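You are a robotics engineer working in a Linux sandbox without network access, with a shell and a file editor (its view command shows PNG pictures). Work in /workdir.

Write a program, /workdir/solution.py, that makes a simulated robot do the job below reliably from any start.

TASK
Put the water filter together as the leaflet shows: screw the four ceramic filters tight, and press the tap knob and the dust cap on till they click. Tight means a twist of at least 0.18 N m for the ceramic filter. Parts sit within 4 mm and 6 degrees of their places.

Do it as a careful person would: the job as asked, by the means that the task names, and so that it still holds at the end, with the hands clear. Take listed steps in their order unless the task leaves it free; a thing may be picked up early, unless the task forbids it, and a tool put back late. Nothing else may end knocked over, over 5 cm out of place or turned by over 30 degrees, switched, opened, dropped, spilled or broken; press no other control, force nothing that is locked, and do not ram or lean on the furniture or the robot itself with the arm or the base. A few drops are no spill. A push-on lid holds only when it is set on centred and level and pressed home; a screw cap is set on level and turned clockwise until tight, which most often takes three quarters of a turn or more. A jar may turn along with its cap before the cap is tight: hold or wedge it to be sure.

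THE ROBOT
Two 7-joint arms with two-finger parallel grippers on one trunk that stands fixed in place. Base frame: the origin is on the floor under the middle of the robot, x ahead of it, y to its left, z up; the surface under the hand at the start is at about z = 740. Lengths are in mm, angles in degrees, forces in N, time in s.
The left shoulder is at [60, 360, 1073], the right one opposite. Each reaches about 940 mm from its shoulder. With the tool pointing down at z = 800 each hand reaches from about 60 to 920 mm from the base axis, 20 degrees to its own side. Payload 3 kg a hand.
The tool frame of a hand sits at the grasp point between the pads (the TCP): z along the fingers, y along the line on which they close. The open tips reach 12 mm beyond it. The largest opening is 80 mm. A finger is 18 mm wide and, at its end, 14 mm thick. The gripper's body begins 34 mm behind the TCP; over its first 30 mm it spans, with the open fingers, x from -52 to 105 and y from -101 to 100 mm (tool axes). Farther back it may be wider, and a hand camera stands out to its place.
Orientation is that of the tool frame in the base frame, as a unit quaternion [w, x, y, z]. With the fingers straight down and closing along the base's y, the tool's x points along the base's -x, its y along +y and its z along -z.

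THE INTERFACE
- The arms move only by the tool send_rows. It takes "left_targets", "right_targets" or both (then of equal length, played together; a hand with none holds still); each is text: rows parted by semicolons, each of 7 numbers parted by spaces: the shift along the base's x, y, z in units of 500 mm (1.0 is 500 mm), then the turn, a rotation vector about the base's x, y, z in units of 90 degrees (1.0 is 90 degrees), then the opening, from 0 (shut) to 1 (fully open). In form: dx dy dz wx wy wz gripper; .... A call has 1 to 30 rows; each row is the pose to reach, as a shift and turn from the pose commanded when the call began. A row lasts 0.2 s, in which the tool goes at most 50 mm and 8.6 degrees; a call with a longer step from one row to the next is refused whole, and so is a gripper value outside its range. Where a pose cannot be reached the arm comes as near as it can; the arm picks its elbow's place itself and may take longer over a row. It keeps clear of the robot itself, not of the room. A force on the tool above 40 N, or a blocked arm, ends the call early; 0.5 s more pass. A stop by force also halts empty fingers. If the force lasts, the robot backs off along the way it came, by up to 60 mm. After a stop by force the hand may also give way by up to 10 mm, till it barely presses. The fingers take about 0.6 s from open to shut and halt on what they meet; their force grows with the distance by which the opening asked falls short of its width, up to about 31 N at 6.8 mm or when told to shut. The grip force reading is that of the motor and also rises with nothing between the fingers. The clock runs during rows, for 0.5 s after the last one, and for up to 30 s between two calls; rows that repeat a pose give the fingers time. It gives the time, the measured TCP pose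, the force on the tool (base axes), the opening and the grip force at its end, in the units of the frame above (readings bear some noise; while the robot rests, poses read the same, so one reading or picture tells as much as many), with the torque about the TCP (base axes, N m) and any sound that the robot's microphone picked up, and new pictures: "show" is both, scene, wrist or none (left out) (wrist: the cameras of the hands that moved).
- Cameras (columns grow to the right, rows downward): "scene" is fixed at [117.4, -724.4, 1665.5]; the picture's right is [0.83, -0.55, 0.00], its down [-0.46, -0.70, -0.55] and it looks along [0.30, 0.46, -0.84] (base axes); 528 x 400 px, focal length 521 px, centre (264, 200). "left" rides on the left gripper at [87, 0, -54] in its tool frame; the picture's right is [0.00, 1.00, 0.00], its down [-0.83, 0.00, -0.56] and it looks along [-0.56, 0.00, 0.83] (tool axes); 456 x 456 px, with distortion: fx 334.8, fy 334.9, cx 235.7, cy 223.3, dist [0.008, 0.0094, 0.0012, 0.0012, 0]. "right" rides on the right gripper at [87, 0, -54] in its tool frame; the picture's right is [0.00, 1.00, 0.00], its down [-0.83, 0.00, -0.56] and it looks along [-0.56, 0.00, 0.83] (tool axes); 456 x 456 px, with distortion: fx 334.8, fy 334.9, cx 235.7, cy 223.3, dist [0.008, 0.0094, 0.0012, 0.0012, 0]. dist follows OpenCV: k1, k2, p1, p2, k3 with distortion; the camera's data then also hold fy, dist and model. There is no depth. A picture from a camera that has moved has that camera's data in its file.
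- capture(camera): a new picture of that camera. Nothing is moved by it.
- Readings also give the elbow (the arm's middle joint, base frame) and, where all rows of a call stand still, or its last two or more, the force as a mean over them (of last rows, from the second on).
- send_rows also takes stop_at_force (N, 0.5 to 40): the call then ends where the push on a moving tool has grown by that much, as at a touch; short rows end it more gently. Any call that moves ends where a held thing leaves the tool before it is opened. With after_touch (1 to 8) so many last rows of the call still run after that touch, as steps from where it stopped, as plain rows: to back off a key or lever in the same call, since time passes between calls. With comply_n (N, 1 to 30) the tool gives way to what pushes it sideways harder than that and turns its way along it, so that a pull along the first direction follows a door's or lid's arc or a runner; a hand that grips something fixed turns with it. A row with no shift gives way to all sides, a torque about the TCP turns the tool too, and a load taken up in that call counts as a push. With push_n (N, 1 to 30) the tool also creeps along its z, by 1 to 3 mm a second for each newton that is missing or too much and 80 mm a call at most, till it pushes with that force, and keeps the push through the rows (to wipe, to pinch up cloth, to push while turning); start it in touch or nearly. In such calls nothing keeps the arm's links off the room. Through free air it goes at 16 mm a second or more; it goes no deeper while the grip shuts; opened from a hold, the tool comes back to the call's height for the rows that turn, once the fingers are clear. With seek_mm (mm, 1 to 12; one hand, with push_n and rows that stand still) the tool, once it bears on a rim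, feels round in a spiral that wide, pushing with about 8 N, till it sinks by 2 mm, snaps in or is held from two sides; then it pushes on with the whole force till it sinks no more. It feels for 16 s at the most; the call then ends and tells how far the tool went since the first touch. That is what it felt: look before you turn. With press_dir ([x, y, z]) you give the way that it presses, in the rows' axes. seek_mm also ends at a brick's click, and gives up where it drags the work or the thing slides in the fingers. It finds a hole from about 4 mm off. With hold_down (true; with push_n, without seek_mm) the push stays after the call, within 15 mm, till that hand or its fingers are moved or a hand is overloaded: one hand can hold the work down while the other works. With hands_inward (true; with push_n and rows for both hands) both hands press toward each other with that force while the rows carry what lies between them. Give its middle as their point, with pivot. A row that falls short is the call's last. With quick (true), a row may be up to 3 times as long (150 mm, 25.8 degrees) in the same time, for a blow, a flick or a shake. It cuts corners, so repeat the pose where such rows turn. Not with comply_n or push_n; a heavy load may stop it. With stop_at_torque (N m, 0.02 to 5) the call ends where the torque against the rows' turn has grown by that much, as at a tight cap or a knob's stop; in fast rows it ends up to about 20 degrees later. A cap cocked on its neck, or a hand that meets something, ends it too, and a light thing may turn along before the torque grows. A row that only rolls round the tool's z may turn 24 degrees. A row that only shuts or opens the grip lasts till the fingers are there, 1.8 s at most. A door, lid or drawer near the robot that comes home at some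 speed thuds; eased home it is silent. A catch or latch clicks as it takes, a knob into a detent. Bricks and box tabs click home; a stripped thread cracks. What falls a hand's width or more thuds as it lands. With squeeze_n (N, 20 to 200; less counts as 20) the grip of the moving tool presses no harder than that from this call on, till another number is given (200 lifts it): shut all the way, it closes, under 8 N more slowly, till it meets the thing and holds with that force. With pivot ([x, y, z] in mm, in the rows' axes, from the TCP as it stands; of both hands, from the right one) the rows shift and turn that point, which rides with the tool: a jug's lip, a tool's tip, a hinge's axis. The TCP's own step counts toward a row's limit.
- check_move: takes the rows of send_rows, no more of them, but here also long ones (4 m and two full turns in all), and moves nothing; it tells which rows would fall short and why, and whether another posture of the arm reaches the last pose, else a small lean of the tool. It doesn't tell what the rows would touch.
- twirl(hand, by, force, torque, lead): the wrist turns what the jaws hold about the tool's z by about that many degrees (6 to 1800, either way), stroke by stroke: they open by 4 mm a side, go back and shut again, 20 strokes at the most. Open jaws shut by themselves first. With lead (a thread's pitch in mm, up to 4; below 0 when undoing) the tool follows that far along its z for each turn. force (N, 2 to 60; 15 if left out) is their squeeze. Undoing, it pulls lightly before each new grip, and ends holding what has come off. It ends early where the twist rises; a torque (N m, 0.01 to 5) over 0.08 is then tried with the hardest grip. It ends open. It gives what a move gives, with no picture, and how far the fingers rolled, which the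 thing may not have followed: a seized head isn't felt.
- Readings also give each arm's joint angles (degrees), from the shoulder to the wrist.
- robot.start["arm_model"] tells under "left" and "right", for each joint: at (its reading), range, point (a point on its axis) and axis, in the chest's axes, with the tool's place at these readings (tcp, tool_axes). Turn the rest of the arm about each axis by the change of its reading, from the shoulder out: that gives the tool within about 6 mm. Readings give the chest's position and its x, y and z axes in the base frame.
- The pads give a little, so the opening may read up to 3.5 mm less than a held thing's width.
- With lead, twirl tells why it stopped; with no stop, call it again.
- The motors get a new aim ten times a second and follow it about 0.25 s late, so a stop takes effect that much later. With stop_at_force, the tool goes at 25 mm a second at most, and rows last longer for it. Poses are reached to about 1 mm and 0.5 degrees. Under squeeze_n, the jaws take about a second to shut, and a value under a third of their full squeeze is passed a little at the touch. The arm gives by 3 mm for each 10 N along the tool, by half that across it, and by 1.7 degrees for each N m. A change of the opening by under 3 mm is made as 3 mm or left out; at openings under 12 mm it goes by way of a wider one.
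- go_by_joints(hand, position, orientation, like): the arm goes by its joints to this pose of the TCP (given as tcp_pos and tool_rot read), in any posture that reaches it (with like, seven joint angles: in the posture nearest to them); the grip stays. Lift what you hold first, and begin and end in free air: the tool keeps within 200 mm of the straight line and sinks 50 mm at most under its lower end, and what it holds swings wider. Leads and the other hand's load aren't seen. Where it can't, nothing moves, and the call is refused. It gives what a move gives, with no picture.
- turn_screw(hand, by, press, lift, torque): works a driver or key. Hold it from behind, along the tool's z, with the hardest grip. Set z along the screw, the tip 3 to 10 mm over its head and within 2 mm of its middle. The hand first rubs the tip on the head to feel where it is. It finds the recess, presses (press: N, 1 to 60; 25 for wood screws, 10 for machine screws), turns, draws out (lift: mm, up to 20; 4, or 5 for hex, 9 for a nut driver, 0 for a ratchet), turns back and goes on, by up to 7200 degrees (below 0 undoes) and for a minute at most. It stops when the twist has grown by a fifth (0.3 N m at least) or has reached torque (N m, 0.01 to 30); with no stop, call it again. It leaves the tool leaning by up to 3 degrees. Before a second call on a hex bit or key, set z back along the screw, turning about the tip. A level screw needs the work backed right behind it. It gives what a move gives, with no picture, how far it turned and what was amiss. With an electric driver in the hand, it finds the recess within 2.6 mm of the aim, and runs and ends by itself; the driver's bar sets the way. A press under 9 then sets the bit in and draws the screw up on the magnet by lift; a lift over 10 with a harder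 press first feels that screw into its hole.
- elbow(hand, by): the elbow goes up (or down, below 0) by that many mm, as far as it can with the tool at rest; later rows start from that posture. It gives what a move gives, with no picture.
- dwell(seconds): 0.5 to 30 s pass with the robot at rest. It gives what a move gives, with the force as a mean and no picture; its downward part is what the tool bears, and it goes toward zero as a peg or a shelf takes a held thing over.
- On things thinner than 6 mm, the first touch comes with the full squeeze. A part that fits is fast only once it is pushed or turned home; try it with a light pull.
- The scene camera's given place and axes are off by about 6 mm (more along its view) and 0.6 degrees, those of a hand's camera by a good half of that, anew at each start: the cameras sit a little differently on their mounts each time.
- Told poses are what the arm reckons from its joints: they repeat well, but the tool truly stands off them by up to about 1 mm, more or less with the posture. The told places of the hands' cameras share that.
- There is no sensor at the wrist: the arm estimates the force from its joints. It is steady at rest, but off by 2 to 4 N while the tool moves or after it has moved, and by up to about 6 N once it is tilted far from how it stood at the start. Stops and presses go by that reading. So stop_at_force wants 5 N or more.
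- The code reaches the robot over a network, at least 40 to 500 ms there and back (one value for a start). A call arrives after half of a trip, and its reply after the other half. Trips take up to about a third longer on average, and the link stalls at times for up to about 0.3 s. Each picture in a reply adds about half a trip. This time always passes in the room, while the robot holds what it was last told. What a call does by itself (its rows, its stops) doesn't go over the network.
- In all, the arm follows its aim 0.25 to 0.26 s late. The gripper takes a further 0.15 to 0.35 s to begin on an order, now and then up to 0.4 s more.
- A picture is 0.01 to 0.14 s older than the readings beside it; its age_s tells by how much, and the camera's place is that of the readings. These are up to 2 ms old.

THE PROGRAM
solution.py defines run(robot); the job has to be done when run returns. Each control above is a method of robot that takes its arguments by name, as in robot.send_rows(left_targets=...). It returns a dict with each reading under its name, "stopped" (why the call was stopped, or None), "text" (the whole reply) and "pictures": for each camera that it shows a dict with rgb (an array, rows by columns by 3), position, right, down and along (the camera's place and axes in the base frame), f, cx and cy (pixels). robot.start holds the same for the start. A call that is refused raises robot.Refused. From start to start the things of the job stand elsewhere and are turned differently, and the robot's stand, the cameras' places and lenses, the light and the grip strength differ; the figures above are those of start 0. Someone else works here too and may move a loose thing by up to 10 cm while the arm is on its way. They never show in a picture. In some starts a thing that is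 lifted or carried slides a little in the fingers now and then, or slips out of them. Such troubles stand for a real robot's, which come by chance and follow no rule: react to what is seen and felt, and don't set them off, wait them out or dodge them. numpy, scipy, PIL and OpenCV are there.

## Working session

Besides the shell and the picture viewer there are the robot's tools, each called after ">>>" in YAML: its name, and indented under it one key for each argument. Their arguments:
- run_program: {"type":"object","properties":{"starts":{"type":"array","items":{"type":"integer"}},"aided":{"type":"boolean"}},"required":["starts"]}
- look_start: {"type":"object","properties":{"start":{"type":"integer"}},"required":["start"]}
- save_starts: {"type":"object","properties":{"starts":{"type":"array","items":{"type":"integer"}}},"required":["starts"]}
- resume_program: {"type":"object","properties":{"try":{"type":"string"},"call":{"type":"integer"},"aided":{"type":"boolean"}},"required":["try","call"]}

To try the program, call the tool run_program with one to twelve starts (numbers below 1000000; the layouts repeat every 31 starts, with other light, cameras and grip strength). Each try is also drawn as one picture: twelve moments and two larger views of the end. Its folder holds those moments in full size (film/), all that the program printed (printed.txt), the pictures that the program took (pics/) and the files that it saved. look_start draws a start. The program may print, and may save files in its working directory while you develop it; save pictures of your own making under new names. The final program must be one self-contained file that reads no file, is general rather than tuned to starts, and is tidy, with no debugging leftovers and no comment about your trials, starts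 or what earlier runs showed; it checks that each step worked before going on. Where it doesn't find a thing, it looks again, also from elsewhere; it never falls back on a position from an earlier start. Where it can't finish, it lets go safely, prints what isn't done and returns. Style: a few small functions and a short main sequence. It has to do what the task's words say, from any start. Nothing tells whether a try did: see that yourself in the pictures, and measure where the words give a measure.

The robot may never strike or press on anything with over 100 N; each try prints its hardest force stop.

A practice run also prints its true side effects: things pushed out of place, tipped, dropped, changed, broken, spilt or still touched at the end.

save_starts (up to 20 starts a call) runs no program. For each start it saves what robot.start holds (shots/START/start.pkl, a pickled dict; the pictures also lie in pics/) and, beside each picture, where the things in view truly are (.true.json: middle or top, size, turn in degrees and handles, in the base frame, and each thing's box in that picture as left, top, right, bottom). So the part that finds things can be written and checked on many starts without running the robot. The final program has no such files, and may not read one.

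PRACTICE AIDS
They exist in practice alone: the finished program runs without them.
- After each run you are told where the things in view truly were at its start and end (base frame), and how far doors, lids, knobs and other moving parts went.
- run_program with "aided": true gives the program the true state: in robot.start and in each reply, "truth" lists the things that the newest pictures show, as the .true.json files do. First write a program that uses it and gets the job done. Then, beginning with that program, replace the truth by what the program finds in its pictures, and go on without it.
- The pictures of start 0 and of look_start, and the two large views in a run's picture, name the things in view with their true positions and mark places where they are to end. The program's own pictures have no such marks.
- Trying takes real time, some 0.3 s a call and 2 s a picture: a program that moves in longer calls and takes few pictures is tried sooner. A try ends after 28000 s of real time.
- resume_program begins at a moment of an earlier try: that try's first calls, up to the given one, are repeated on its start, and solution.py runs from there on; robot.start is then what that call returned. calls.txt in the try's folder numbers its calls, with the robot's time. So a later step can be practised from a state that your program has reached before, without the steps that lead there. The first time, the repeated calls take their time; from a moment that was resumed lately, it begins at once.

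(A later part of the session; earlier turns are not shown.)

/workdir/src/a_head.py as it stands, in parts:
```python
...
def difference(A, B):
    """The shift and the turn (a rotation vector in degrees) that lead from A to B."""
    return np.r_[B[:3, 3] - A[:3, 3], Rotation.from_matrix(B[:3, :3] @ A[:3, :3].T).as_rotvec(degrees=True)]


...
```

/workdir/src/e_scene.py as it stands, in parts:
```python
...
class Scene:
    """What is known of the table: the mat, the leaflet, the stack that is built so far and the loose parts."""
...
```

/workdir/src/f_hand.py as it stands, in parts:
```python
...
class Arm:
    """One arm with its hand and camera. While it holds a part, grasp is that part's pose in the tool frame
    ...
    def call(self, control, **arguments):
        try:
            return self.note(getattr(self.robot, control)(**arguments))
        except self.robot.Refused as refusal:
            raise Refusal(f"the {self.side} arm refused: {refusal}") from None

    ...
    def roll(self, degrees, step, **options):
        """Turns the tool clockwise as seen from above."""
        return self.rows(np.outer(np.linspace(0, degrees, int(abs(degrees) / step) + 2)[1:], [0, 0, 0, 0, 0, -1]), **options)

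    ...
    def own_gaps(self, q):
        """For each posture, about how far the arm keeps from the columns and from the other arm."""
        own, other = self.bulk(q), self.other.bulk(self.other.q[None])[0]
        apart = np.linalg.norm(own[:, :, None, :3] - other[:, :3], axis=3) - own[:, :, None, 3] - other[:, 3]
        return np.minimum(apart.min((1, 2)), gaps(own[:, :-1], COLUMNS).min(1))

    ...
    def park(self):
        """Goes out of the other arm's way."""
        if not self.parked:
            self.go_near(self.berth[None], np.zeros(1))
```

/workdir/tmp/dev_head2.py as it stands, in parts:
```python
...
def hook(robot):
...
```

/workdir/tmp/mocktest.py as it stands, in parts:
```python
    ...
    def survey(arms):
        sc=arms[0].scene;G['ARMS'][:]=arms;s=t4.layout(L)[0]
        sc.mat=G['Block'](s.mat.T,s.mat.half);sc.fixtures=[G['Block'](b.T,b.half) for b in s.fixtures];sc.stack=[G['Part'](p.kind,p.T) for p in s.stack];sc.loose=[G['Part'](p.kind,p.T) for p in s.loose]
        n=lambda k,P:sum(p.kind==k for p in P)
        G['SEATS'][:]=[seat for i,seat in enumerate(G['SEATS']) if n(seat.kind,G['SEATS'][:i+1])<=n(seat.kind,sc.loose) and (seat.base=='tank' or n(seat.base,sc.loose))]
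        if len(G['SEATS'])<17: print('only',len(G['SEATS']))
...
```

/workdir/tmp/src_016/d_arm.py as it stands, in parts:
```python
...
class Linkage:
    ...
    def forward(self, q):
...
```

```bash
cd /workdir && cat src/i_steps.py; cat tmp/dev_head2.py tmp/dev_main.py tmp/sum.py
```

```text
# ---------------------------------------------------------------- the steps

SQUEEZED = {"washer": 26.8, "plug": 16}  # the openings to ask for with the soft parts
WIDE = ("plate", "lid")  # these hide their seat from the hand that holds them
PROUD = {"knob": 3, "cap": 5, "filter": 6}  # how far these stand out till they are pressed or screwed home
PITCH = 2
FEELERS = [np.zeros(3)] * 2 + [radius * turn(Z, yaw) @ X for radius, step in ((1.5, 60), (3, 40)) for yaw in range(0, 360, step)]


def check_grasp(arm, view):
    """Measures how the held part sits between the fingers. Most likely it has at most slid down a little."""
    part, downward = arm.held, arm.tool @ pose(rotation=turn(Y, heading(-arm.tool[2, [2, 0]])))
    part.T = arm.tool @ arm.grasp
    score = refine(part, [view], arm.scene.things(), downward, part.T, [0.3, 0.5, 2, 0.3, 0.3, 0.3], [2, 0.7, 6, 2, 10, 1], 8, 0.2)
    log("grasp", part.kind, score, difference(arm.grasp, inverse(arm.tool) @ part.T).round(1), "opening", arm.opening)
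    if score < 0.25 or not arm.gripping:
        raise Trouble(f"the {part.kind} is not in the hand as it should be")
    arm.grasp = inverse(arm.tool) @ part.T


def locate(arm, base, views):
    if not arm.scene.locate(base, views, *[arm.held] * bool(arm.held)):
        raise Trouble(f"the {base.kind} is not where it was")


def two_views(arm):
    """A view from here and one from farther back."""
    near = arm.view()
    arm.slide(backed(arm.tool, 45))
    return [near, arm.view()]


def preview(plan, seat):
    """Locates the seat with the empty hand, from where it is going to hover."""
    arm = plan.arm
    put = put_plan(arm, plan.part, plan.grip, plan.width, seat)
    if put and put.final:
        arm.grip(80)
        arm.travel(pose(put.hover * Z) @ put.target @ plan.grip, put.q)
        locate(arm, base_of(arm.scene, seat), two_views(arm))


def take(plan):
    """Grips the part, looking at it again on the way."""
    arm, part, views = plan.arm, plan.part, []
    arm.grip(plan.opening)
    arm.travel(backed(part.T @ plan.grip, plan.look), plan.q)
    for distance, step in ((30, 25), (0, 4)):
        views.append(arm.view())
        before = part.T
        score = arm.scene.settle(part, views, snap=False)
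        log("look", part.kind, score, grade(part, views[-1:], arm.scene.things(part)), difference(before, part.T).round(1))
        if score < 0.35 or grade(part, views[-1:], arm.scene.things(part)) < 0.2:
            raise Trouble(f"the {part.kind} is not where it was")
        goal = backed(part.T @ plan.grip, distance)
        arm.slide(goal, step, stop_at_force=10)
        if np.linalg.norm(difference(arm.tool, goal)[:3]) > 3:
            raise Trouble(f"the hand did not get to the {part.kind}")
    miss = carry(inverse(arm.tool), goal[:3, 3]) * (1, 0, 1)
    stopped = arm.grip(SQUEEZED.get(part.kind, 0))["stopped"]
    if stopped and arm.grip(arm.asked)["stopped"] or not arm.gripping:
        raise Trouble(f"the fingers did not get hold of the {part.kind}")
    log("gripped", arm.opening, plan.width, miss.round(1))
    arm.scene.loose.remove(part)
    arm.held, arm.grasp, arm.width = part, pose(miss) @ inverse(plan.grip), plan.width


def release(arm):
    """Opens the fingers a little and draws them back."""
    arm.held = None
    arm.ease()
    arm.grip(min(max(arm.opening, arm.width) + 9, 80))
    arm.slide(backed(arm.tool, 45), 10, stop_at_force=20)


def set_down(arm, put):
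    """Sets the held part on the mat."""
    part = arm.held
    arm.travel(arm.carrying(put.target, put.hover), put.q)
    with contextlib.suppress(Trouble):
        check_grasp(arm, arm.view())
    arm.slide(arm.carrying(put.target, -2), 4, stop_at_force=8)
    log("down", difference(put.target, part.T).round(1))
    release(arm)
    part.T = put.target
    arm.scene.loose.append(part)


def lower(arm, target, deep):
    """Lowers the held part to less than deep above the target, feeling round for the way in where it meets a rim."""
    for shift in FEELERS:
        aim = pose(shift) @ target
        arm.slide(arm.carrying(aim, arm.held.T[2, 3] - aim[2, 3]))
        arm.slide(arm.carrying(aim, -1.5), 2, stop_at_force=10)
        log("down", difference(target, arm.held.T).round(1), arm.push)
        if arm.held.T[2, 3] - target[2, 3] < deep:
            return
        arm.slide(moved(arm.tool, 4 * Z))
    raise Trouble(f"the {arm.held.kind} does not go into its seat")


def press(arm, forces=(26,)):
    """Presses down, with one force after the other, till there is a click."""
    for force in forces:
        if not arm.clicked:
            arm.slide(moved(arm.tool, -15 * Z), 1, stop_at_force=force)
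            arm.ease()
    return arm.clicked


def poke(arm, part):
    """Presses on the middle of the part's top with the lowest edge of the shut fingers till it clicks."""
    top = carry(part.T, part.shape.height * Z)
    edge = arm.tool[:3, :3] @ [np.clip(-90 * arm.tool[2, 0], -8, 8), 0, 12]
    arm.grip(0)
    for height in (20, 2):
        arm.slide(pose(top + height * Z - edge, arm.tool[:3, :3]), 10, stop_at_force=10)
    press(arm, (26, 32, 38))
    arm.slide(moved(arm.tool, 20 * Z))
    return arm.clicked


def regrip(arm, position):
    """Opens the fingers, turns them back as far as the wrist allows and shuts them at that position."""
    arm.ease()
    arm.grip(max(38, arm.opening + 9))
    arm.slide(pose(position, arm.tool[:3, :3]))
    arm.roll(-np.clip(arm.q[6] + 150, 1, 260), 22)
    arm.grip(0)


def screw(arm, place):
    """Screws the held filter tight, stroke by stroke. The push keeps the plate and the tank from turning along."""
    proud = np.clip(arm.held.T[2, 3] - place[2, 3], 0, PROUD["filter"])
    arm.held, middle, snug = None, arm.tool[:2, 3], False
    for stroke in range(24):
        if not stroke or arm.q[6] > 60 or arm.opening > 28:
            regrip(arm, [*middle, place[2, 3] + 78.5 + max(proud, 0)])
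        if not 22 < arm.opening < 28:
            return False
        start, (sweep, step, twist) = heading(arm.tool[:, 0]), (28, 1.5, 0.35) if snug else (np.clip(90 - arm.q[6], 10, 240), 9, 0.26)
        arm.rows(np.zeros((4, 6)), push_n=14)
        stopped = arm.roll(sweep, step, push_n=14, stop_at_torque=twist)["stopped"]
        proud -= PITCH * ((start - heading(arm.tool[:, 0]) + 30) % 360 - 30) / 360
        log("stroke", proud, arm.tool[:3, 3].round(1), arm.opening, arm.q.round())
        if snug and stopped and proud < 1.5:
            arm.rows(np.zeros((4, 6)), push_n=18)
            arm.roll(5, 1.5, push_n=18)
            return True
        snug = bool(stopped)
    return False


def sits(part, place):
    """Whether the part is in that place, if not yet fast."""
    off = part.T[:3, 3] - place[:3, 3]
    return np.hypot(*off[:2]) < 3.5 and abs(off[2]) < 3 + PROUD.get(part.kind, 0) and angle(part.axis, Z) < 5


def inspect(arm, part, place):
    """Checks by sight that the part has come to rest in its place."""
    score = refine(part, two_views(arm), arm.scene.things(part), pose(part.middle), place, [1.5, 1.5, 0.3, 0.1, 0.1, 2], [3, 3, 6, 8, 8, 3])
    log("inspect", part.kind, score, difference(place, part.T).round(1))
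    return score > 0.25 and sits(part, place)


def insert(arm, seat, put):
    """Brings the held part into its seat. Gives its pose there."""
    part, base = arm.held, base_of(arm.scene, seat)
    relative = inverse(base.T) @ put.target
    arm.travel(arm.carrying(put.target, put.hover), put.q)
    views = []
    for _ in range(2):
        views.append(arm.view())
        check_grasp(arm, views[-1])
        if part.kind not in WIDE:
            locate(arm, base, views)
        arm.slide(arm.carrying(base.T @ relative, seat.entry), 10, stop_at_force=10)
    lower(arm, base.T @ relative, (seat.entry - 6 + PROUD.get(part.kind, 0)) / 2)
    return base.T @ relative


def fasten(arm, place):
    """Makes the held part fast in its place, lets go of it and checks it."""
    scene, part = arm.scene, arm.held
    fast = part.kind in PROUD and (screw(arm, place) if part.kind == "filter" else press(arm))
    release(arm)
    if not fast and (not inspect(arm, part, place) or part.kind == "filter"):
        scene.loose.append(part)
        raise Trouble(f"the {part.kind} does not sit as it should")
    if not fast and part.kind in PROUD and not poke(arm, part):
        scene.flaws.append(f"the {part.kind} did not click")
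    part.T = place
    scene.stack.append(part)


def mount(arms, seat):
    """Fills the seat, by way of a spot on the mat if the part has to be stood up or gripped anew.
    If the part is hemmed in, its neighbours are set aside first."""
    scene = arms[0].scene
    for _ in range(5):
        parts, place = [part for part in scene.loose if part.kind == seat.kind], place_of(scene, seat)
        neighbours = [other for other in scene.loose if other not in parts and any(other.distance(part.middle) < 110 for part in parts)]
        plan = choose(arms, [part for part in parts if sits(part, place)] or parts, seat) or choose(arms, neighbours, None)
        if not plan:
            raise Trouble(f"no {seat.kind} can be reached" if parts else f"no {seat.kind} was found")
        arm, goal = plan.arm, seat if plan.part in parts else None
        arm.other.park()
        if goal and seat.kind in WIDE:
            preview(plan, seat)
        take(plan)
        arm.clicked = False
        if goal and seat.kind != "plate" and sits(arm.held, place):
            return fasten(arm, place)
        arm.slide(moved(arm.tool, 45 * Z), 10)
        check_grasp(arm, arm.view())
        put = put_plan(arm, arm.held, inverse(arm.grasp), arm.width, goal)
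        if not put:
            raise Trouble(f"there is no place for the {arm.held.kind} as it is held")
        log("put", put.cost, put.final, put.target[:3, 3].round(), put.q.round())
        if put.final:
            return fasten(arm, insert(arm, seat, put))
        set_down(arm, put)
    raise Trouble(f"no grip brings the {seat.kind} to its seat")


def square(arms):
    """Screwing may turn the plate on the tank. Fingers that close in on a filter's proper place turn it back."""
    scene, arm = arms[0].scene, min(arms, key=lambda arm: arm.parked)
    tank, filters = scene.stack[0], [part for part in scene.stack if part.kind == "filter"]
    toward = heading(-tank.T[:, 0]) + ASIDE[scene.mishaps]
    arm.grip(48)
    locate(arm, tank, look_round(arm, [(carry(tank.T, (50, 0, 110)), 260, toward + aside, 68) for aside in (-70, 70)]))
    goals = np.array([pose(carry(part.T, 79 * Z), turn(Z, heading(part.middle - tank.middle) + yaw) @ DOWN) for part in filters for yaw in (0, 180)])
    best = arm.go_near(backed(goals, 50), np.zeros(len(goals)))
    arm.slide(goals[best], 5, stop_at_force=10)
    arm.grip(26.5)
    arm.width = 26.5
    release(arm)
    part, place = filters[best // 2], filters[best // 2].T
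    fits, part.T = inspect(arm, part, place), place
    if not fits:
        raise Trouble("the plate is not square on the tank")


# ---------------------------------------------------------------- getting over trouble

def let_go(arm):
    """Sets down what the hand still holds, or else draws it back."""
    part, arm.held = arm.held, None
    arm.grip(arm.asked)
    if not (part and arm.gripping):
        return release(arm)
    arm.held = part
    arm.slide(moved(arm.tool, 45 * Z), 10, stop_at_force=20)
    put = put_plan(arm, part, inverse(arm.grasp), arm.width, None)
    if not put:
        raise Trouble(f"the {part.kind} cannot be set down")
    set_down(arm, put)


def recover(arms, seat):
    """Empties the hands and looks again: first round the place of the trouble, then all over the table."""
    scene, hunches = arms[0].scene, [Part(seat.kind, place_of(arms[0].scene, seat))]
    for arm in [arm for arm in arms if not arm.parked]:
        spot = scene.floor(arm.tool[None, :2, 3])[0]
        let_go(arm)
        looker = max(arms, key=lambda arm: arm.sign * spot[1])
        aims = [(spot, 330, ASIDE[scene.mishaps] + azimuth, elevation) for azimuth, elevation in ((-60, 62), (0, 82), (60, 62))]
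        scene.update(look_round(looker, aims), hunches)
    if scene.mishaps > 2 or all(part.kind != seat.kind for part in scene.loose):
        scene.update(sweep(arms), hunches)


def persist(arms, step, *arguments):
    """Tries a step several times."""
    scene = arms[0].scene
    for scene.mishaps in range(len(ASIDE)):
        try:
            if scene.mishaps and arguments:
                recover(arms, *arguments)
            return step(arms, *arguments)
        except Trouble as trouble:
            print("Trouble:", trouble)
            log("TROUBLE", trouble)
    raise Trouble("too much trouble with one step")


def run(robot):
    scene = Scene()
    arms = Arm(robot, "right", scene), Arm(robot, "left", scene)
    arms[0].other, arms[1].other = arms[1], arms[0]
    try:
        persist(arms, survey)
        for seat in SEATS:
            if seat.kind == "clear":
                persist(arms, square)
            persist(arms, mount, seat)
    except Trouble as trouble:
        scene.flaws.append(f"{trouble}; not mounted: " + ", ".join(seat.kind for seat in SEATS[max(len(scene.stack) - 1, 0):]))
    for arm in sorted(arms, key=lambda arm: arm.parked):
        try:
            if arm.held or not arm.parked:
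                let_go(arm)
            arm.park()
        except Trouble as trouble:
            scene.flaws.append(str(trouble))
    print("Not done: " + "; ".join(scene.flaws) if scene.flaws else "The water filter is put together.")


import pickle,time,os,hashlib,glob
LOG=open('log.txt','w');T00=time.process_time()
def log(*a):
    print('%4d'%(time.process_time()-T00),*[round(float(x),2) if isinstance(x,(float,np.floating)) else x for x in a],file=LOG,flush=True)
np.set_printoptions(suppress=True,linewidth=170)
SHOTS=[];TRUTH=[];CALLS=[0];ARMS=[]
def snapshot(robot):
    s=ARMS[0].scene
    return dict(mat=(s.mat.T,s.mat.half),leaf=[(b.T,b.half) for b in s.fixtures],stack=[(p.kind,p.T) for p in s.stack],loose=[(p.kind,p.T) for p in s.loose],
        arms={a.side:dict(pads=a.camera.pads,tilt=a.camera.tilt,gains=a.camera.gains,asked=a.asked,held=a.held and (a.held.kind,a.held.T),grasp=a.grasp) for a in ARMS},
        start={k:v for k,v in robot.start.items() if k in('arm_model','chest position','chest axes')},calls=CALLS[0])
def restore(d,arms):
    s=arms[0].scene;s.mat=Block(*d['mat']);s.fixtures=[Block(*b) for b in d['leaf']];s.stack=[Part(*p) for p in d['stack']];s.loose=[Part(*p) for p in d['loose']]
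    for a in arms:
        e=d['arms'][a.side];a.camera.pads,a.camera.tilt,a.camera.gains,a.asked,a.grasp=e['pads'],e['tilt'],e['gains'],e['asked'],e['grasp'];a.held=e['held'] and Part(*e['held'])
def checkpoint(robot,name):
    pickle.dump(snapshot(robot),open('state_%d.pkl'%CALLS[0],'wb'));log('==',name,'call',CALLS[0])
def hook(robot):
    capture,oldview=robot.capture,Arm.view;got=[0]
    class Proxy:
        def __getattr__(s,k): return getattr(robot,k)
        def capture(s,**a): got[0]=capture(**a);return got[0]
    def view(self):
        self.robot=Proxy();v=oldview(self);c=got[0];p=c['pictures'][self.side];CALLS[0]+=1
        if 'truth' in c: TRUTH[:]=c['truth']
        pickle.dump(dict(side=self.side,pic=p,tool=self.tool,q=self.q,opening=self.opening,gains=self.camera.gains,pads=self.camera.pads,tilt=self.camera.tilt,truth=c.get('truth'),snap=snapshot(robot),
             held=self.held and (self.held.kind,self.tool@self.grasp),parts=[(t.kind,t.T) for t in (self.scene.stack+self.scene.loose if self.scene else [])]),open('v%03d.pkl'%len(SHOTS),'wb'))
        SHOTS.append(0);LOG.write('v%d'%(len(SHOTS)-1))
        return v
    Arm.view=view
    oldcheck=check_grasp
    def check(arm,view):
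        oldcheck(arm,view)
        t=[t for t in TRUTH if np.linalg.norm(t['centre']-arm.held.middle)<15]
        if t: log('     truth-est',(t[0]['centre']-arm.held.middle).round(1),'tilt',t[0]['tilt'],round(angle(arm.held.axis,Z)))
    globals()['check_grasp']=check
    old=Arm.call
    def call(self,control,**a):
        try: r=old(self,control,**a)
        except Trouble as e:
            log('  REFUSED',control,self.q.round().tolist(),'->',np.round(a.get('like',0)).tolist(),np.round(a.get('position',0)).tolist(),e);raise
        CALLS[0]+=1
        snd=[l for l in r['text'].split('\n') if l.startswith('heard')]
        if r['stopped'] or snd or control not in('send_rows','go_by_joints'): log('  call',CALLS[0],control,{k:v for k,v in a.items() if 'targets' not in k and k not in('position','like','orientation')},'|',(r['stopped'] or '')[:95],snd,r[self.side+'_contact_force'],self.tool[:3,3].round(1))
        self.last=r
        return r
    Arm.call=call

# dev wrappers
_survey,_mount,_run=survey,mount,run
def survey(arms):
    robot=arms[0].robot;scene=arms[0].scene;ARMS[:]=arms
    key='/workdir/tmp/cache3_'+hashlib.md5(np.round(robot.start['pictures']['right']['position']+robot.start['pictures']['left']['position'],1).tobytes()).hexdigest()[:8]+'.pkl'
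    if RESUME: restore(RESUME[0],arms);SEATS[:]=SEATS[len(scene.stack)-1:]
    elif USE_CACHE and os.path.exists(key): restore(pickle.load(open(key,'rb')),arms)
    else:
        _survey(arms);pickle.dump(snapshot(robot),open(key,'wb'))
    log([(p.kind,*p.middle.round().astype(int).tolist()) for p in scene.stack+scene.loose])
    log('leaflet',[carry(b.T,box_corners((-b.half[0],b.half[0]),(-140,),(100,))).round().tolist() for b in scene.fixtures])
def mount(arms,seat):
    checkpoint(arms[0].robot,seat[:3]);_mount(arms,seat)
    if TRUTH and seat.kind in('clear','cap'):
        two_views([a for a in arms if not a.parked][0])
        log('truth',[(t['name'][-9:],*np.round(t['centre']).astype(int).tolist(),int(t['yaw']),t['tilt']) for t in TRUTH if (t['centre'][2]>810 and 'washer' not in t['name'])])
RESUME=[];USE_CACHE=True
def run(robot):
    if robot.start['time_s']>0:
        d=pickle.load(open(open('/workdir/tmp/resume.txt').read().strip(),'rb'));d=d.get('snap',d);CALLS[0]=d['calls'];RESUME.append(d)
        robot.start={**robot.start,**d['start'],'pictures':pickle.load(open('/workdir/shots/0/start.pkl','rb'))['pictures']}
    hook(robot);_run(robot);log('end',CALLS[0])
import sys,glob,re,os
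for d in sorted(sum([glob.glob(f'/workdir/runs/{a}*') for a in sys.argv[1:]],[])):
    if not os.path.exists(d+'/log.txt'): continue
    print('#####',os.path.basename(d),'layout',int(d.split('start')[1])%31)
    step='';v=''
    for n,l in enumerate(open(d+'/log.txt'),1):
        m=re.match(r'(v\d+)*',l);vs=re.findall(r'v\d+',m.group(0));v=vs[-1] if vs else v;l=l[m.end():].strip()
        if '==' in l: step=l.split("'")[1]+'@'+l.split()[-1]
        if re.search('TROUBLE|thud|crack| truth \[| end |REFUSED.*refused|passed its limit',l):
            l=re.sub(r'stopped in row \d+ \(\w+ hand\): |the commanded pose.*?\[|call \d+ |np.float64','',l)
            if ' truth [' in l: l=re.sub(r"\('\w* ?(\w+)', ",r'\1(',l).replace(', ',',')
            print(n,v,step,l[:420 if 'truth' in l else 170])
```

```bash
cd /workdir && sed -i 's/|REFUSED.\*refused//' tmp/sum.py && python3 tmp/sum.py 022 | cut -c1-330; grep -h REFUSED runs/022_start66/log.txt | head -4 | cut -c1-700
```

```text
##### 022_start62 layout 0
40 v31 knob@52 115 TROUBLE no knob can be reached
42 v34 knob@125 122 TROUBLE no knob can be reached
45 v37 knob@136 129 TROUBLE no knob can be reached
48 v50 knob@169 150 TROUBLE no knob can be reached
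52 v63 knob@205 173 TROUBLE no knob can be reached
56 v76 knob@239 195 TROUBLE no knob can be reached
64 v91 knob@273 218 TROUBLE the hand did not get to the knob
67 v104 knob@314 243 TROUBLE no knob can be reached
68 v104 knob@314 243 end 318
##### 022_start64 layout 2
101 v60 washer@201 143 TROUBLE the washer is not where it was
121 v71 washer@240 160 TROUBLE the washer is not where it was
131 v77 washer@256 174 TROUBLE the washer slipped
288 v124 filter@494 235 TROUBLE the filter does not sit as it should
324 v137 filter@767 251 TROUBLE the plate is not where it was
369 v148 filter@821 260 TROUBLE the tank is not where it was
371 v150 filter@821 262 TROUBLE the tank is not where it was
373 v152 filter@821 264 TROUBLE the tank is not where it was
375 v154 filter@821 265 TROUBLE the tank is not where it was
377 v156 filter@821 267 TROUBLE the tank is not where it was
379 v158 filter@821 269 TROUBLE the tank is not where it was
381 v160 filter@821 271 TROUBLE the tank is not where it was
383 v162 filter@821 272 TROUBLE the tank is not where it was
384 v162 filter@821 273 end 981
##### 022_start66 layout 4
31 v24 beige@79 105 TROUBLE the left arm finds no free way
40 v27 beige@101 121 TROUBLE the left arm finds no free way
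49 v30 beige@127 138 TROUBLE the left arm finds no free way
59 v43 beige@162 167 TROUBLE the left arm finds no free way
75 v55 beige@211 203 TROUBLE the left arm finds no free way
86 v68 beige@254 233 TROUBLE the left arm finds no free way
102 v80 beige@294 267 TROUBLE the left arm finds no free way
112 v93 beige@334 294 TROUBLE the left arm finds no free way
113 v93 beige@334 295 end 344
##### 022_start67 layout 5
63 v44 plate@135 124 TROUBLE the plate is not where it was
186 v93 filter@361 200 TROUBLE the left arm finds no free way
195 v96 filter@382 215 TROUBLE the left arm finds no free way
273 v117 filter@573 263 TROUBLE the left arm finds no free way
282 v120 filter@596 276 TROUBLE the left arm finds no free way
291 v123 filter@623 289 TROUBLE the left arm finds no free way
300 v136 filter@664 306 TROUBLE the left arm finds no free way
309 v149 filter@703 323 TROUBLE the left arm finds no free way
318 v162 filter@744 338 TROUBLE the left arm finds no free way
327 v175 filter@786 354 TROUBLE the left arm finds no free way
336 v188 filter@823 374 TROUBLE the left arm finds no free way
337 v188 filter@823 374 end 836
##### 022_start68 layout 6
57 v37 black@122 111 TROUBLE the black slipped
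145 v77 washer@268 171 TROUBLE the left arm finds no free way
154 v80 washer@289 187 TROUBLE the left arm finds no free way
224 v101 filter@341 219 TROUBLE the filter does not sit as it should
256 v108 filter@566 228 TROUBLE the filter does not sit as it should
290 v115 filter@764 236 TROUBLE the filter does not sit as it should
323 v132 filter@979 252 TROUBLE the filter does not sit as it should
354 v154 filter@1222 276 TROUBLE the filter is not in the hand as it should be
484 v190 filter@1480 328 TROUBLE the filter slipped
533 v198 filter@1538 339 TROUBLE the filter does not go into its seat
587 v207 filter@1626 348 TROUBLE the filter does not go into its seat
640 v226 filter@1741 369 TROUBLE the filter does not go into its seat
694 v245 filter@1851 388 TROUBLE the filter does not go into its seat
747 v264 filter@1958 405 TROUBLE the filter does not go into its seat
759 v280 filter@2069 422 TROUBLE the filter slipped
808 v298 filter@2112 438 TROUBLE the filter does not go into its seat
813 v299 filter@2112 440 end 2191
##### 022_start69 layout 7
11 v21 knob@52 98 TROUBLE the hand did not get to the knob
17 v26 knob@70 108 TROUBLE the hand did not get to the knob
230 v110 filter@477 226 TROUBLE the right arm finds no free way
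269 v123 filter@589 250 TROUBLE no filter can be reached
271 v126 filter@600 254 TROUBLE no filter can be reached
273 v129 filter@613 258 TROUBLE no filter can be reached
320 v157 filter@644 299 TROUBLE the tank is not where it was
322 v159 filter@644 301 TROUBLE the tank is not where it was
324 v161 filter@644 304 TROUBLE the tank is not where it was
326 v163 filter@644 306 TROUBLE the tank is not where it was
328 v165 filter@644 307 TROUBLE the tank is not where it was
330 v167 filter@644 309 TROUBLE the tank is not where it was
332 v169 filter@644 311 TROUBLE the tank is not where it was
334 v171 filter@644 313 TROUBLE the tank is not where it was
335 v171 filter@644 313 end 829
 102   REFUSED go_by_joints [19.0, -1.0, 2.0, 110.0, -7.0, 71.0, -3.0] -> [65.0, 39.0, 10.0, 85.0, -8.0, 56.0, -5.0] [273.0, -321.0, 911.0] the left arm refused: it found no way there; nothing moved
 102   REFUSED go_by_joints [19.0, -1.0, 2.0, 110.0, -7.0, 71.0, -3.0] -> [65.0, 39.0, 10.0, 85.0, -8.0, 56.0, -5.0] [273.0, -321.0, 911.0] the left arm refused: it found no way there; nothing moved
 103   REFUSED go_by_joints [63.0, 32.0, 14.0, 69.0, -7.0, 81.0, -6.0] -> [65.0, 39.0, 10.0, 85.0, -8.0, 56.0, -5.0] [273.0, -321.0, 911.0] the left arm refused: it found no way there; nothing moved
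 104   REFUSED go_by_joints [70.0, 31.0, 4.0, 69.0, -2.0, 80.0, -8.0] -> [65.0, 39.0, 10.0, 85.0, -8.0, 56.0, -5.0] [273.0, -321.0, 911.0] the left arm refused: it found no way there; nothing moved/workdir/tmp/sum.py:9: SyntaxWarning: invalid escape sequence '\['
  if re.search('TROUBLE|thud|crack| truth \[| end |passed its limit',l):
```

```bash
cd /workdir && cat mk.sh; grep -h REFUSED runs/022_start6*/log.txt | sed 's/.*REFUSED//' | cut -c1-200 | awk '{k=$0; sub(/.*->/,"",k); if(!(k in s)){s[k]=1; print}}' | head -50; cat runs/022_start66/log.txt | head -24 | cut -c1-420
```

```text
#!/bin/sh
cd /workdir && cat src/[a-z]_*.py tmp/dev_head2.py tmp/dev_main.py "$@" > solution.py
 go_by_joints [21.0, 12.0, 12.0, 114.0, -3.0, 55.0, -20.0] -> [20.0, 12.0, 13.0, 114.0, -3.0, 55.0, -20.0] [560.0, -42.0, 1003.0] the washer slipped
 go_by_joints [19.0, -1.0, 2.0, 110.0, -7.0, 71.0, -3.0] -> [65.0, 39.0, 10.0, 85.0, -8.0, 56.0, -5.0] [273.0, -321.0, 911.0] the left arm refused: it found no way there; nothing moved
 go_by_joints [20.0, -1.0, 2.0, 109.0, -10.0, 72.0, -29.0] -> [61.0, 40.0, 14.0, 85.0, -11.0, 56.0, -62.0] [273.0, -321.0, 911.0] the left arm refused: it found no way there; nothing moved
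 go_by_joints [22.0, -1.0, 0.0, 110.0, -9.0, 72.0, 1.0] -> [65.0, 39.0, 10.0, 85.0, -8.0, 56.0, -1.0] [273.0, -321.0, 911.0] the left arm refused: it found no way there; nothing moved
 go_by_joints [22.0, -1.0, 0.0, 110.0, -9.0, 72.0, 1.0] -> [74.0, 36.0, -2.0, 84.0, 2.0, 60.0, -6.0] [273.0, -321.0, 951.0] the left arm refused: it found no way there; nothing moved
 go_by_joints [25.0, -9.0, 6.0, 133.0, 27.0, 65.0, 63.0] -> [69.0, 39.0, 5.0, 85.0, -4.0, 56.0, 45.0] [273.0, -322.0, 912.0] the left arm refused: it found no way there; nothing moved
 go_by_joints [27.0, -56.0, -24.0, 164.0, -12.0, 95.0, 14.0] -> [63.0, -85.0, -42.0, 168.0, -41.0, 110.0, 5.0] [243.0, -358.0, 1026.0] the right arm refused: it found no way there; nothing moved
 go_by_joints [21.0, -0.0, 20.0, 120.0, -8.0, 83.0, -17.0] -> [60.0, 40.0, 16.0, 85.0, -12.0, 56.0, 25.0] [272.0, -320.0, 911.0] the left arm refused: it found no way there; nothing moved
 go_by_joints [23.0, -3.0, 10.0, 124.0, 17.0, 78.0, 36.0] -> [69.0, 39.0, 5.0, 85.0, -4.0, 56.0, 3.0] [272.0, -321.0, 912.0] the left arm refused: it found no way there; nothing moved
 go_by_joints [23.0, -3.0, 10.0, 124.0, 17.0, 78.0, 36.0] -> [76.0, 36.0, -4.0, 84.0, 2.0, 60.0, -0.0] [272.0, -321.0, 952.0] the left arm refused: it found no way there; nothing moved
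 go_by_joints [30.0, 14.0, 26.0, 82.0, 2.0, 94.0, 25.0] -> [77.0, 36.0, -6.0, 84.0, 4.0, 60.0, -1.0] [272.0, -321.0, 952.0] the left arm refused: it found no way there; nothing moved
 go_by_joints [30.0, -54.0, -20.0, 159.0, -16.0, 100.0, 6.0] -> [63.0, -85.0, -42.0, 168.0, -41.0, 110.0, 5.0] [242.0, -358.0, 1026.0] the right arm refused: it found no way there; nothing moved
 go_by_joints [27.0, -1.0, 7.0, 121.0, 10.0, 82.0, 21.0] -> [59.0, 40.0, 17.0, 85.0, -13.0, 57.0, 10.0] [273.0, -321.0, 912.0] the left arm refused: it found no way there; nothing moved
 go_by_joints [52.0, 34.0, 29.0, 76.0, -17.0, 74.0, 12.0] -> [59.0, 38.0, 18.0, 84.0, -13.0, 61.0, 10.0] [273.0, -321.0, 952.0] the left arm refused: it found no way there; nothing moved
 go_by_joints [67.0, 31.0, 8.0, 71.0, -4.0, 78.0, 5.0] -> [69.0, 36.0, 5.0, 84.0, -4.0, 60.0, 5.0] [273.0, -321.0, 952.0] the left arm refused: it found no way there; nothing moved
 go_by_joints [25.0, -7.0, 6.0, 130.0, 24.0, 69.0, 55.0] -> [57.0, 41.0, 20.0, 85.0, -15.0, 57.0, 61.0] [273.0, -322.0, 912.0] the left arm refused: it found no way there; nothing moved
 go_by_joints [22.0, 1.0, -1.0, 111.0, -20.0, 67.0, 49.0] -> [77.0, 44.0, -1.0, 87.0, -32.0, 47.0, 98.0] [284.0, -332.0, 856.0] the left arm refused: it found no way there; nothing moved
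 go_by_joints [22.0, 1.0, -1.0, 111.0, -20.0, 67.0, 49.0] -> [74.0, 40.0, 2.0, 88.0, -34.0, 51.0, 97.0] [284.0, -332.0, 896.0] the left arm refused: it found no way there; nothing moved
 go_by_joints [39.0, 18.0, 12.0, 90.0, -28.0, 71.0, 70.0] -> [66.0, 41.0, 13.0, 87.0, -41.0, 53.0, 100.0] [284.0, -332.0, 896.0] the left arm refused: it found no way there; nothing moved
 go_by_joints [36.0, 35.0, 36.0, 85.0, -44.0, 69.0, 89.0] -> [68.0, 41.0, 10.0, 87.0, -40.0, 53.0, 100.0] [284.0, -332.0, 896.0] the left arm refused: it found no way there; nothing moved
 go_by_joints [66.0, 31.0, 6.0, 82.0, -27.0, 66.0, 84.0] -> [51.0, 46.0, 33.0, 86.0, -57.0, 61.0, 106.0] [284.0, -332.0, 896.0] the left arm refused: it found no way there; nothing moved
 go_by_joints [28.0, 1.0, -5.0, 111.0, -21.0, 67.0, 51.0] -> [79.0, 44.0, -4.0, 88.0, -32.0, 46.0, 98.0] [282.0, -332.0, 854.0] the left arm refused: it found no way there; nothing moved
 go_by_joints [22.0, 1.0, 1.0, 90.0, -18.0, 87.0, 44.0] -> [85.0, 41.0, -10.0, 89.0, -26.0, 48.0, 93.0] [282.0, -332.0, 894.0] the left arm refused: it found no way there; nothing moved
 go_by_joints [64.0, 42.0, 0.0, 50.0, -30.0, 85.0, 75.0] -> [72.0, 41.0, 5.0, 88.0, -38.0, 52.0, 100.0] [282.0, -332.0, 894.0] the left arm refused: it found no way there; nothing moved
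 go_by_joints [54.0, 34.0, 32.0, 80.0, -46.0, 72.0, 96.0] -> [80.0, 40.0, -4.0, 88.0, -30.0, 49.0, 96.0] [282.0, -332.0, 894.0] the left arm refused: it found no way there; nothing moved
 go_by_joints [21.0, 2.0, 0.0, 111.0, -20.0, 67.0, 50.0] -> [78.0, 45.0, -2.0, 87.0, -33.0, 46.0, 99.0] [284.0, -332.0, 852.0] the left arm refused: it found no way there; nothing moved
 go_by_joints [58.0, 18.0, -9.0, 91.0, -21.0, 68.0, 67.0] -> [73.0, 41.0, 4.0, 87.0, -37.0, 51.0, 99.0] [284.0, -332.0, 892.0] the left arm refused: it found no way there; nothing moved
 go_by_joints [62.0, 27.0, 3.0, 80.0, -29.0, 71.0, 79.0] -> [53.0, 46.0, 31.0, 86.0, -57.0, 60.0, 107.0] [284.0, -332.0, 892.0] the left arm refused: it found no way there; nothing moved
 go_by_joints [28.0, 1.0, -6.0, 110.0, -21.0, 67.0, 52.0] -> [80.0, 44.0, -4.0, 88.0, -32.0, 46.0, 98.0] [283.0, -331.0, 854.0] the left arm refused: it found no way there; nothing moved
 go_by_joints [48.0, 37.0, 20.0, 89.0, -36.0, 63.0, 87.0] -> [90.0, 42.0, -17.0, 89.0, -19.0, 47.0, 90.0] [283.0, -331.0, 894.0] the left arm refused: it found no way there; nothing moved
 go_by_joints [25.0, -12.0, 7.0, 129.0, 26.0, 70.0, 66.0] -> [77.0, 44.0, -1.0, 87.0, -33.0, 47.0, 99.0] [284.0, -332.0, 856.0] the left arm refused: it found no way there; nothing moved
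 go_by_joints [47.0, 14.0, 8.0, 106.0, -10.0, 65.0, 86.0] -> [65.0, 42.0, 15.0, 87.0, -43.0, 54.0, 102.0] [284.0, -332.0, 896.0] the left arm refused: it found no way there; nothing moved
 go_by_joints [47.0, 12.0, 9.0, 103.0, -9.0, 70.0, 85.0] -> [78.0, 40.0, -2.0, 88.0, -31.0, 50.0, 96.0] [284.0, -332.0, 896.0] the left arm refused: it found no way there; nothing moved
 go_by_joints [51.0, 21.0, 7.0, 102.0, -20.0, 68.0, 40.0] -> [79.0, 44.0, -4.0, 88.0, -32.0, 46.0, 98.0] [283.0, -331.0, 855.0] the left arm refused: it found no way there; nothing moved
 go_by_joints [31.0, 44.0, 68.0, 63.0, -61.0, 103.0, 72.0] -> [51.0, 43.0, 38.0, 75.0, -50.0, 78.0, 86.0] [301.0, -329.0, 1004.0] the left arm refused: it found no way there; nothing moved
 go_by_joints [24.0, -10.0, 7.0, 116.0, 21.0, 88.0, 52.0] -> [79.0, 45.0, -4.0, 87.0, -32.0, 46.0, 98.0] [286.0, -332.0, 848.0] the left arm refused: it found no way there; nothing moved
 go_by_joints [24.0, -10.0, 7.0, 111.0, 21.0, 93.0, 54.0] -> [78.0, 41.0, -2.0, 88.0, -32.0, 49.0, 97.0] [286.0, -332.0, 888.0] the left arm refused: it found no way there; nothing moved
 go_by_joints [53.0, 20.0, 2.0, 98.0, -11.0, 72.0, 61.0] -> [77.0, 44.0, -2.0, 88.0, -32.0, 46.0, 98.0] [285.0, -330.0, 853.0] the left arm refused: it found no way there; nothing moved
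 go_by_joints [53.0, 18.0, 2.0, 94.0, -11.0, 77.0, 60.0] -> [73.0, 41.0, 4.0, 88.0, -36.0, 51.0, 98.0] [285.0, -330.0, 893.0] the left arm refused: it found no way there; nothing moved
 go_by_joints [28.0, -10.0, 3.0, 127.0, 23.0, 74.0, 58.0] -> [79.0, 44.0, -3.0, 88.0, -32.0, 46.0, 98.0] [283.0, -332.0, 855.0] the left arm refused: it found no way there; nothing moved
 go_by_joints [27.0, -12.0, 3.0, 114.0, 22.0, 89.0, 63.0] -> [80.0, 40.0, -4.0, 88.0, -30.0, 49.0, 96.0] [283.0, -332.0, 895.0] the left arm refused: it found no way there; nothing moved
 go_by_joints [39.0, 14.0, 16.0, 88.0, -8.0, 83.0, 82.0] -> [81.0, 40.0, -6.0, 88.0, -29.0, 49.0, 95.0] [283.0, -332.0, 895.0] the left arm refused: it found no way there; nothing moved
 go_by_joints [67.0, 36.0, 10.0, 114.0, -70.0, 87.0, -28.0] -> [67.0, 22.0, 11.0, 117.0, -68.0, 90.0, -37.0] [354.0, 92.0, 970.0] the right arm refused: it found no way there; nothing moved
 go_by_joints [67.0, 36.0, 10.0, 114.0, -70.0, 87.0, -28.0] -> [63.0, 23.0, 16.0, 117.0, -69.0, 91.0, -37.0] [354.0, 92.0, 970.0] the right arm refused: it found no way there; nothing moved
 go_by_joints [67.0, 36.0, 10.0, 114.0, -70.0, 87.0, -28.0] -> [65.0, 22.0, 13.0, 117.0, -68.0, 91.0, -37.0] [354.0, 92.0, 970.0] the right arm refused: it found no way there; nothing moved
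 send_rows [37.0, -4.0, 10.0, 158.0, -1.0, 38.0, -4.0] -> 0 0 the black slipped
 go_by_joints [50.0, 19.0, 6.0, 114.0, -4.0, 48.0, -19.0] -> [66.0, 39.0, 8.0, 96.0, -7.0, 47.0, 13.0] [256.0, -289.0, 851.0] the left arm refused: it found no way there; nothing moved
 go_by_joints [17.0, -3.0, 6.0, 115.0, -14.0, 69.0, -31.0] -> [52.0, 37.0, 24.0, 97.0, -17.0, 50.0, -68.0] [258.0, -286.0, 892.0] the left arm refused: it found no way there; nothing moved
 go_by_joints [17.0, -4.0, 6.0, 111.0, -13.0, 74.0, -33.0] -> [53.0, 40.0, 23.0, 97.0, -18.0, 46.0, -67.0] [258.0, -286.0, 852.0] the left arm refused: it found no way there; nothing moved
 go_by_joints [17.0, -1.0, 6.0, 85.0, -13.0, 96.0, -37.0] -> [67.0, 34.0, 7.0, 97.0, -3.0, 49.0, -76.0] [258.0, -286.0, 892.0] the left arm refused: it found no way there; nothing moved
v0v1v2v3v4v5v6v7v8v9v10v11v12v13v14v15  21 calibration right 0.71 [-0.14  0.22  6.38] [-0.44  0.   -0.07]
v16v17v18v19  24 calibration left 0.65 [-1.56  0.17  2.65] [-0.16  0.23 -0.05]
  28 base tank 0.67 [-0.   0.   0.2 -0.  -0.   0. ]
  89 [('tank', 490, 19, 819), ('plate', 602, 251, 768), ('lid', 341, 310, 762), ('clear', 433, 502, 796), ('filter', 417, -228, 768), ('filter', 511, -100, 768), ('filter', 252, -116, 768), ('filter', 578, -351, 768), ('black', 512, -505, 760), ('beige', 273, -322, 789), ('cap', 507, -243, 759), ('cup', 251, 179, 763), ('plug', 275, 426, 767), ('knob', 572, -139, 762), ('washer', 283, -512, 744), ('washer', 412, -412
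  89 leaflet [[[701.0, -52.0, 741.0], [642.0, -553.0, 741.0]]]
  89 == ('knob', 'tank', (98, 0, 64)) call 52
  91 plan knob [ 572. -139.  762.] 9.22 6.71 right 90.0 [ 18.  16.   6. 137.  15.  16.  47.]
v20  93 look knob 0.71 0.77 [ 1.8  1.2 -1.8  1.7  0.9  4.1]
v21  94 look knob 0.68 0.6 [-0.5 -0.1  1.4 -1.  -1.4 -0.6]
  94 gripped 24.6 25.6 [ 1.   0.  -0.1]
v22  94 grasp knob 0.6 [-0.1 -0.   0.4  0.   0.  -0. ] opening 24.6
  94      truth-est [ 0.1 -1.3  0.5] tilt 90 90
  94 put 2.57 True [392.  20. 813.] [ 69.  34.   5. 124. -81.  96. -22.]
v23  96 grasp knob 0.67 [-0.1  0.   0.  -0.   0.   0. ] opening 24.6
  96      truth-est [ 0.7 -1.2  0.3] tilt 1 0
  96 base tank 0.65 [ 0.5  1.8 -1.5  0.  -0.   0.1]
v24  96 grasp knob 0.7 [-0. -0.  0.  0.  0.  0.] opening 24.6
  96      truth-est [ 1.1 -1.2  0.6] tilt 0 0
  97 base tank 0.53 [ 0.3 -0.2 -0.2 -0.  -0.  -0. ]
  97   call 76 send_rows {'stop_at_force': 10} | stopped in row 14 (right hand): the force on the tool changed by as much as was asked; the comm [] [-3.3, 3.3, 2.5] [385.5  24.2 841.4]
  97 down [-0.5 -0.3  2.7  0.  -0.2 -0.1] 2.5
  97   call 77 send_rows {'stop_at_force': 26} | stopped in row 12 (right hand): the force on the tool changed by as much as was asked; the comm ['heard: snap'] [-5.2, 3.8, 0.6] [384.9  24.4 840.2]
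  97 == ('beige', 'tank', (0, 32, 50)) call 79
 100 plan beige [ 273. -322.  789.] 2.61 1.75 left 0.0 [65. 39. 10. 85. -8. 56. -5.]
```

View /workdir/start0/pics/000_scene.png

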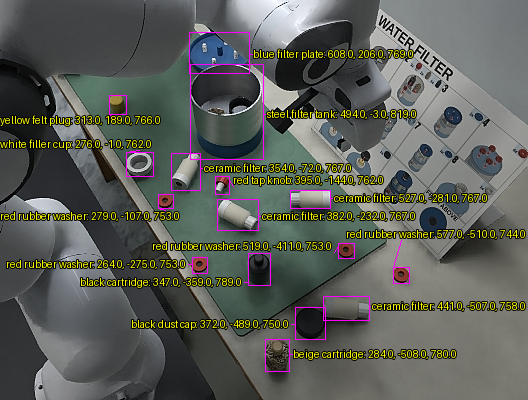

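```bash
cd /workdir && cat > tmp/exp4.py <<'EOF'

def run(robot):
    hook(robot)
    scene = Scene()
    R, L = arms = Arm(robot, "right", scene), Arm(robot, "left", scene)
    R.other, L.other = L, R
    survey(arms)
    def check(arm, goal):
        ch = difference(arm.tool, goal)
        text = " ".join(f"{v:.5f}" for v in (*ch / np.repeat([500, 90], 3), 1))
        try: return robot.check_move(**{arm.side + "_targets": text})["text"][:420]
        except robot.Refused as e: return "refused " + str(e)
    def go(arm, q):
        T = arm.linkage.forward(np.array([q], float))[0][0]
        try:
            arm.call("go_by_joints", hand=arm.side, position=T[:3, 3].tolist(), like=list(map(float, q)), orientation=np.roll(Rotation.from_matrix(T[:3, :3]).as_quat(), 1).tolist())
            return True
        except Trouble as e:
            return False
    R.park(); print("berth", R.q.round(), R.last["right_elbow"])
    q0 = R.q.copy()
    targets = [[65, 39, 10, 85, -8, 56, -5], [77, 44, -1, 87, -32, 47, 98], [66, 39, 8, 96, -7, 47, 13]]
    for name, qr in (("berth", q0), ("out60", [-60, -10, 0, 110, 0, 60, -45]), ("out90", [-90, 10, 0, 90, 0, 80, -45]), ("out60fwd", [-60, 30, 0, 60, 0, 90, -45])):
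        print("--", name, go(R, qr), R.tool[:3, 3].round(), R.q.round())
        for t in targets:
            go(L, [50, 15, 5, 95, 0, 70, t[6]])
            T = L.linkage.forward(np.array([t], float))[0][0]
            text = check(L, T)
            print(t, go(L, t), L.own_gaps(np.array([t], float)).round(), text)
        go(L, [30, 5, 5, 100, 0, 70, 0])
EOF
./mk.sh tmp/exp4.py
```

```text
(no output)
```

>>> run_program:
  starts: [66]

```text
start 66: the program ran to its end; ended at 60 s after 45 calls; force stops 0; side effects: none; picture: runs/023_start66/film.png
truly, at the start (base frame, mm): steel filter tank middle [472.0, 20.0, 819.0], turned -90.0 degrees; black cartridge middle [512.0, -505.0, 760.0], turned -180.0 degrees; beige cartridge middle [273.0, -323.0, 789.0], turned 63.0 degrees; blue filter plate middle [602.0, 252.0, 769.0], turned 129.0 degrees; red rubber washer middle [480.0, -177.0, 753.0], turned 16.0 degrees; red rubber washer middle [282.0, -513.0, 744.0], turned 69.0 degrees; red rubber washer middle [369.0, -100.0, 753.0], turned 1.0 degrees; red rubber washer middle [412.0, -413.0, 753.0], turned -44.0 degrees; clear upper tank middle [433.0, 502.0, 796.0], turned -107.0 degrees; blue filter lid middle [342.0, 310.0, 762.0], turned -90.0 degrees; yellow felt plug middle [276.0, 426.0, 766.0], turned -57.0 degrees; red tap knob middle [573.0, -140.0, 762.0], turned 56.0 degrees; ceramic filter middle [511.0, -101.0, 768.0], turned 8.0 degrees; ceramic filter middle [253.0, -116.0, 767.0], turned 11.0 degrees; ceramic filter middle [418.0, -229.0, 768.0], turned 30.0 degrees; ceramic filter middle [579.0, -352.0, 768.0], turned -5.0 degrees
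truly, at the end (base frame, mm): steel filter tank middle [472.0, 20.0, 819.0], turned -90.0 degrees; black cartridge middle [512.0, -505.0, 760.0], turned -180.0 degrees; blue filter plate middle [602.0, 252.0, 769.0], turned 129.0 degrees; red rubber washer middle [282.0, -513.0, 744.0], turned 69.0 degrees; red rubber washer middle [412.0, -413.0, 753.0], turned -44.0 degrees; clear upper tank middle [433.0, 502.0, 796.0], turned -107.0 degrees; blue filter lid middle [342.0, 310.0, 762.0], turned -90.0 degrees; white filler cup middle [252.0, 179.0, 762.0], turned -2.0 degrees; yellow felt plug middle [276.0, 426.0, 766.0], turned -57.0 degrees; red tap knob middle [573.0, -140.0, 762.0], turned 56.0 degrees; ceramic filter middle [511.0, -101.0, 768.0], turned 8.0 degrees; green painted board middle [430.0, 20.0, 744.0], turned -90.0 degrees
berth [-23. -41. -10. 133.  -6.  87.   0.] [-80.0, -317.2, 1365.1]
-- berth True [ 330. -560. 1221.] [-23. -41. -10. 133.  -6.  87.   0.]
[65, 39, 10, 85, -8, 56, -5] False [52.] every row is in reach
[77, 44, -1, 87, -32, 47, 98] False [16.] left hand would fall short: row 1 (row 1: the arm would meet the other arm; short by 47.0 mm and 7.0 degrees; no clear posture reaches the last pose from here; it does with the tool turned by [-10.0, 11.0, -4.0] degrees about the base axes)
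[66, 39, 8, 96, -7, 47, 13] False [59.] every row is in reach
-- out60 True [ 346. -856. 1249.] [-57. -10.  -3. 110.  -0.  60. -45.]
[65, 39, 10, 85, -8, 56, -5] False [52.] every row is in reach
[77, 44, -1, 87, -32, 47, 98] False [16.] left hand would fall short: row 1 (row 1: the arm would meet the other arm; short by 70.0 mm and 11.0 degrees; no clear posture reaches the last pose from here; it does with the tool turned by [-27.0, 0.0, -12.0] degrees about the base axes)
[66, 39, 8, 96, -7, 47, 13] False [59.] every row is in reach
-- out90 True [  58. -976. 1178.] [-87.  10.  -3.  90.   1.  80. -46.]
[65, 39, 10, 85, -8, 56, -5] False [52.] left hand would fall short: row 1 (row 1: the arm would meet the other arm; short by 33.0 mm and 3.0 degrees; no clear posture reaches the last pose from here; it does with the tool turned by [-2.0, 15.0, 0.0] degrees about the base axes)
[77, 44, -1, 87, -32, 47, 98] False [16.] left hand would fall short: row 1 (row 1: the arm would meet the other arm; short by 69.0 mm and 10.0 degrees; no clear posture reaches the last pose from here; it does with the tool turned by [-27.0, 0.0, -12.0] degrees about the base axes)
[66, 39, 8, 96, -7, 47, 13] True [59.] every row is in reach
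-- out60fwd True [ 412. -967. 1180.] [-61.  30.   2.  60.  -1.  90. -45.]
[65, 39, 10, 85, -8, 56, -5] False [52.] left hand would fall short: row 1 (row 1: the arm would meet the other arm; short by 55.0 mm and 5.0 degrees; no clear posture reaches the last pose from here; it does with the tool turned by [-4.0, 30.0, 0.0] degrees about the base axes)
[77, 44, -1, 87, -32, 47, 98] False [16.] left hand would fall short: row 1 (row 1: the arm would meet the other arm; short by 79.0 mm and 12.0 degrees; no clear posture reaches the last pose from here; it does with the tool turned by [-27.0, 0.0, -12.0] degrees about the base axes)
[66, 39, 8, 96, -7, 47, 13] False [59.] every row is in reach
```

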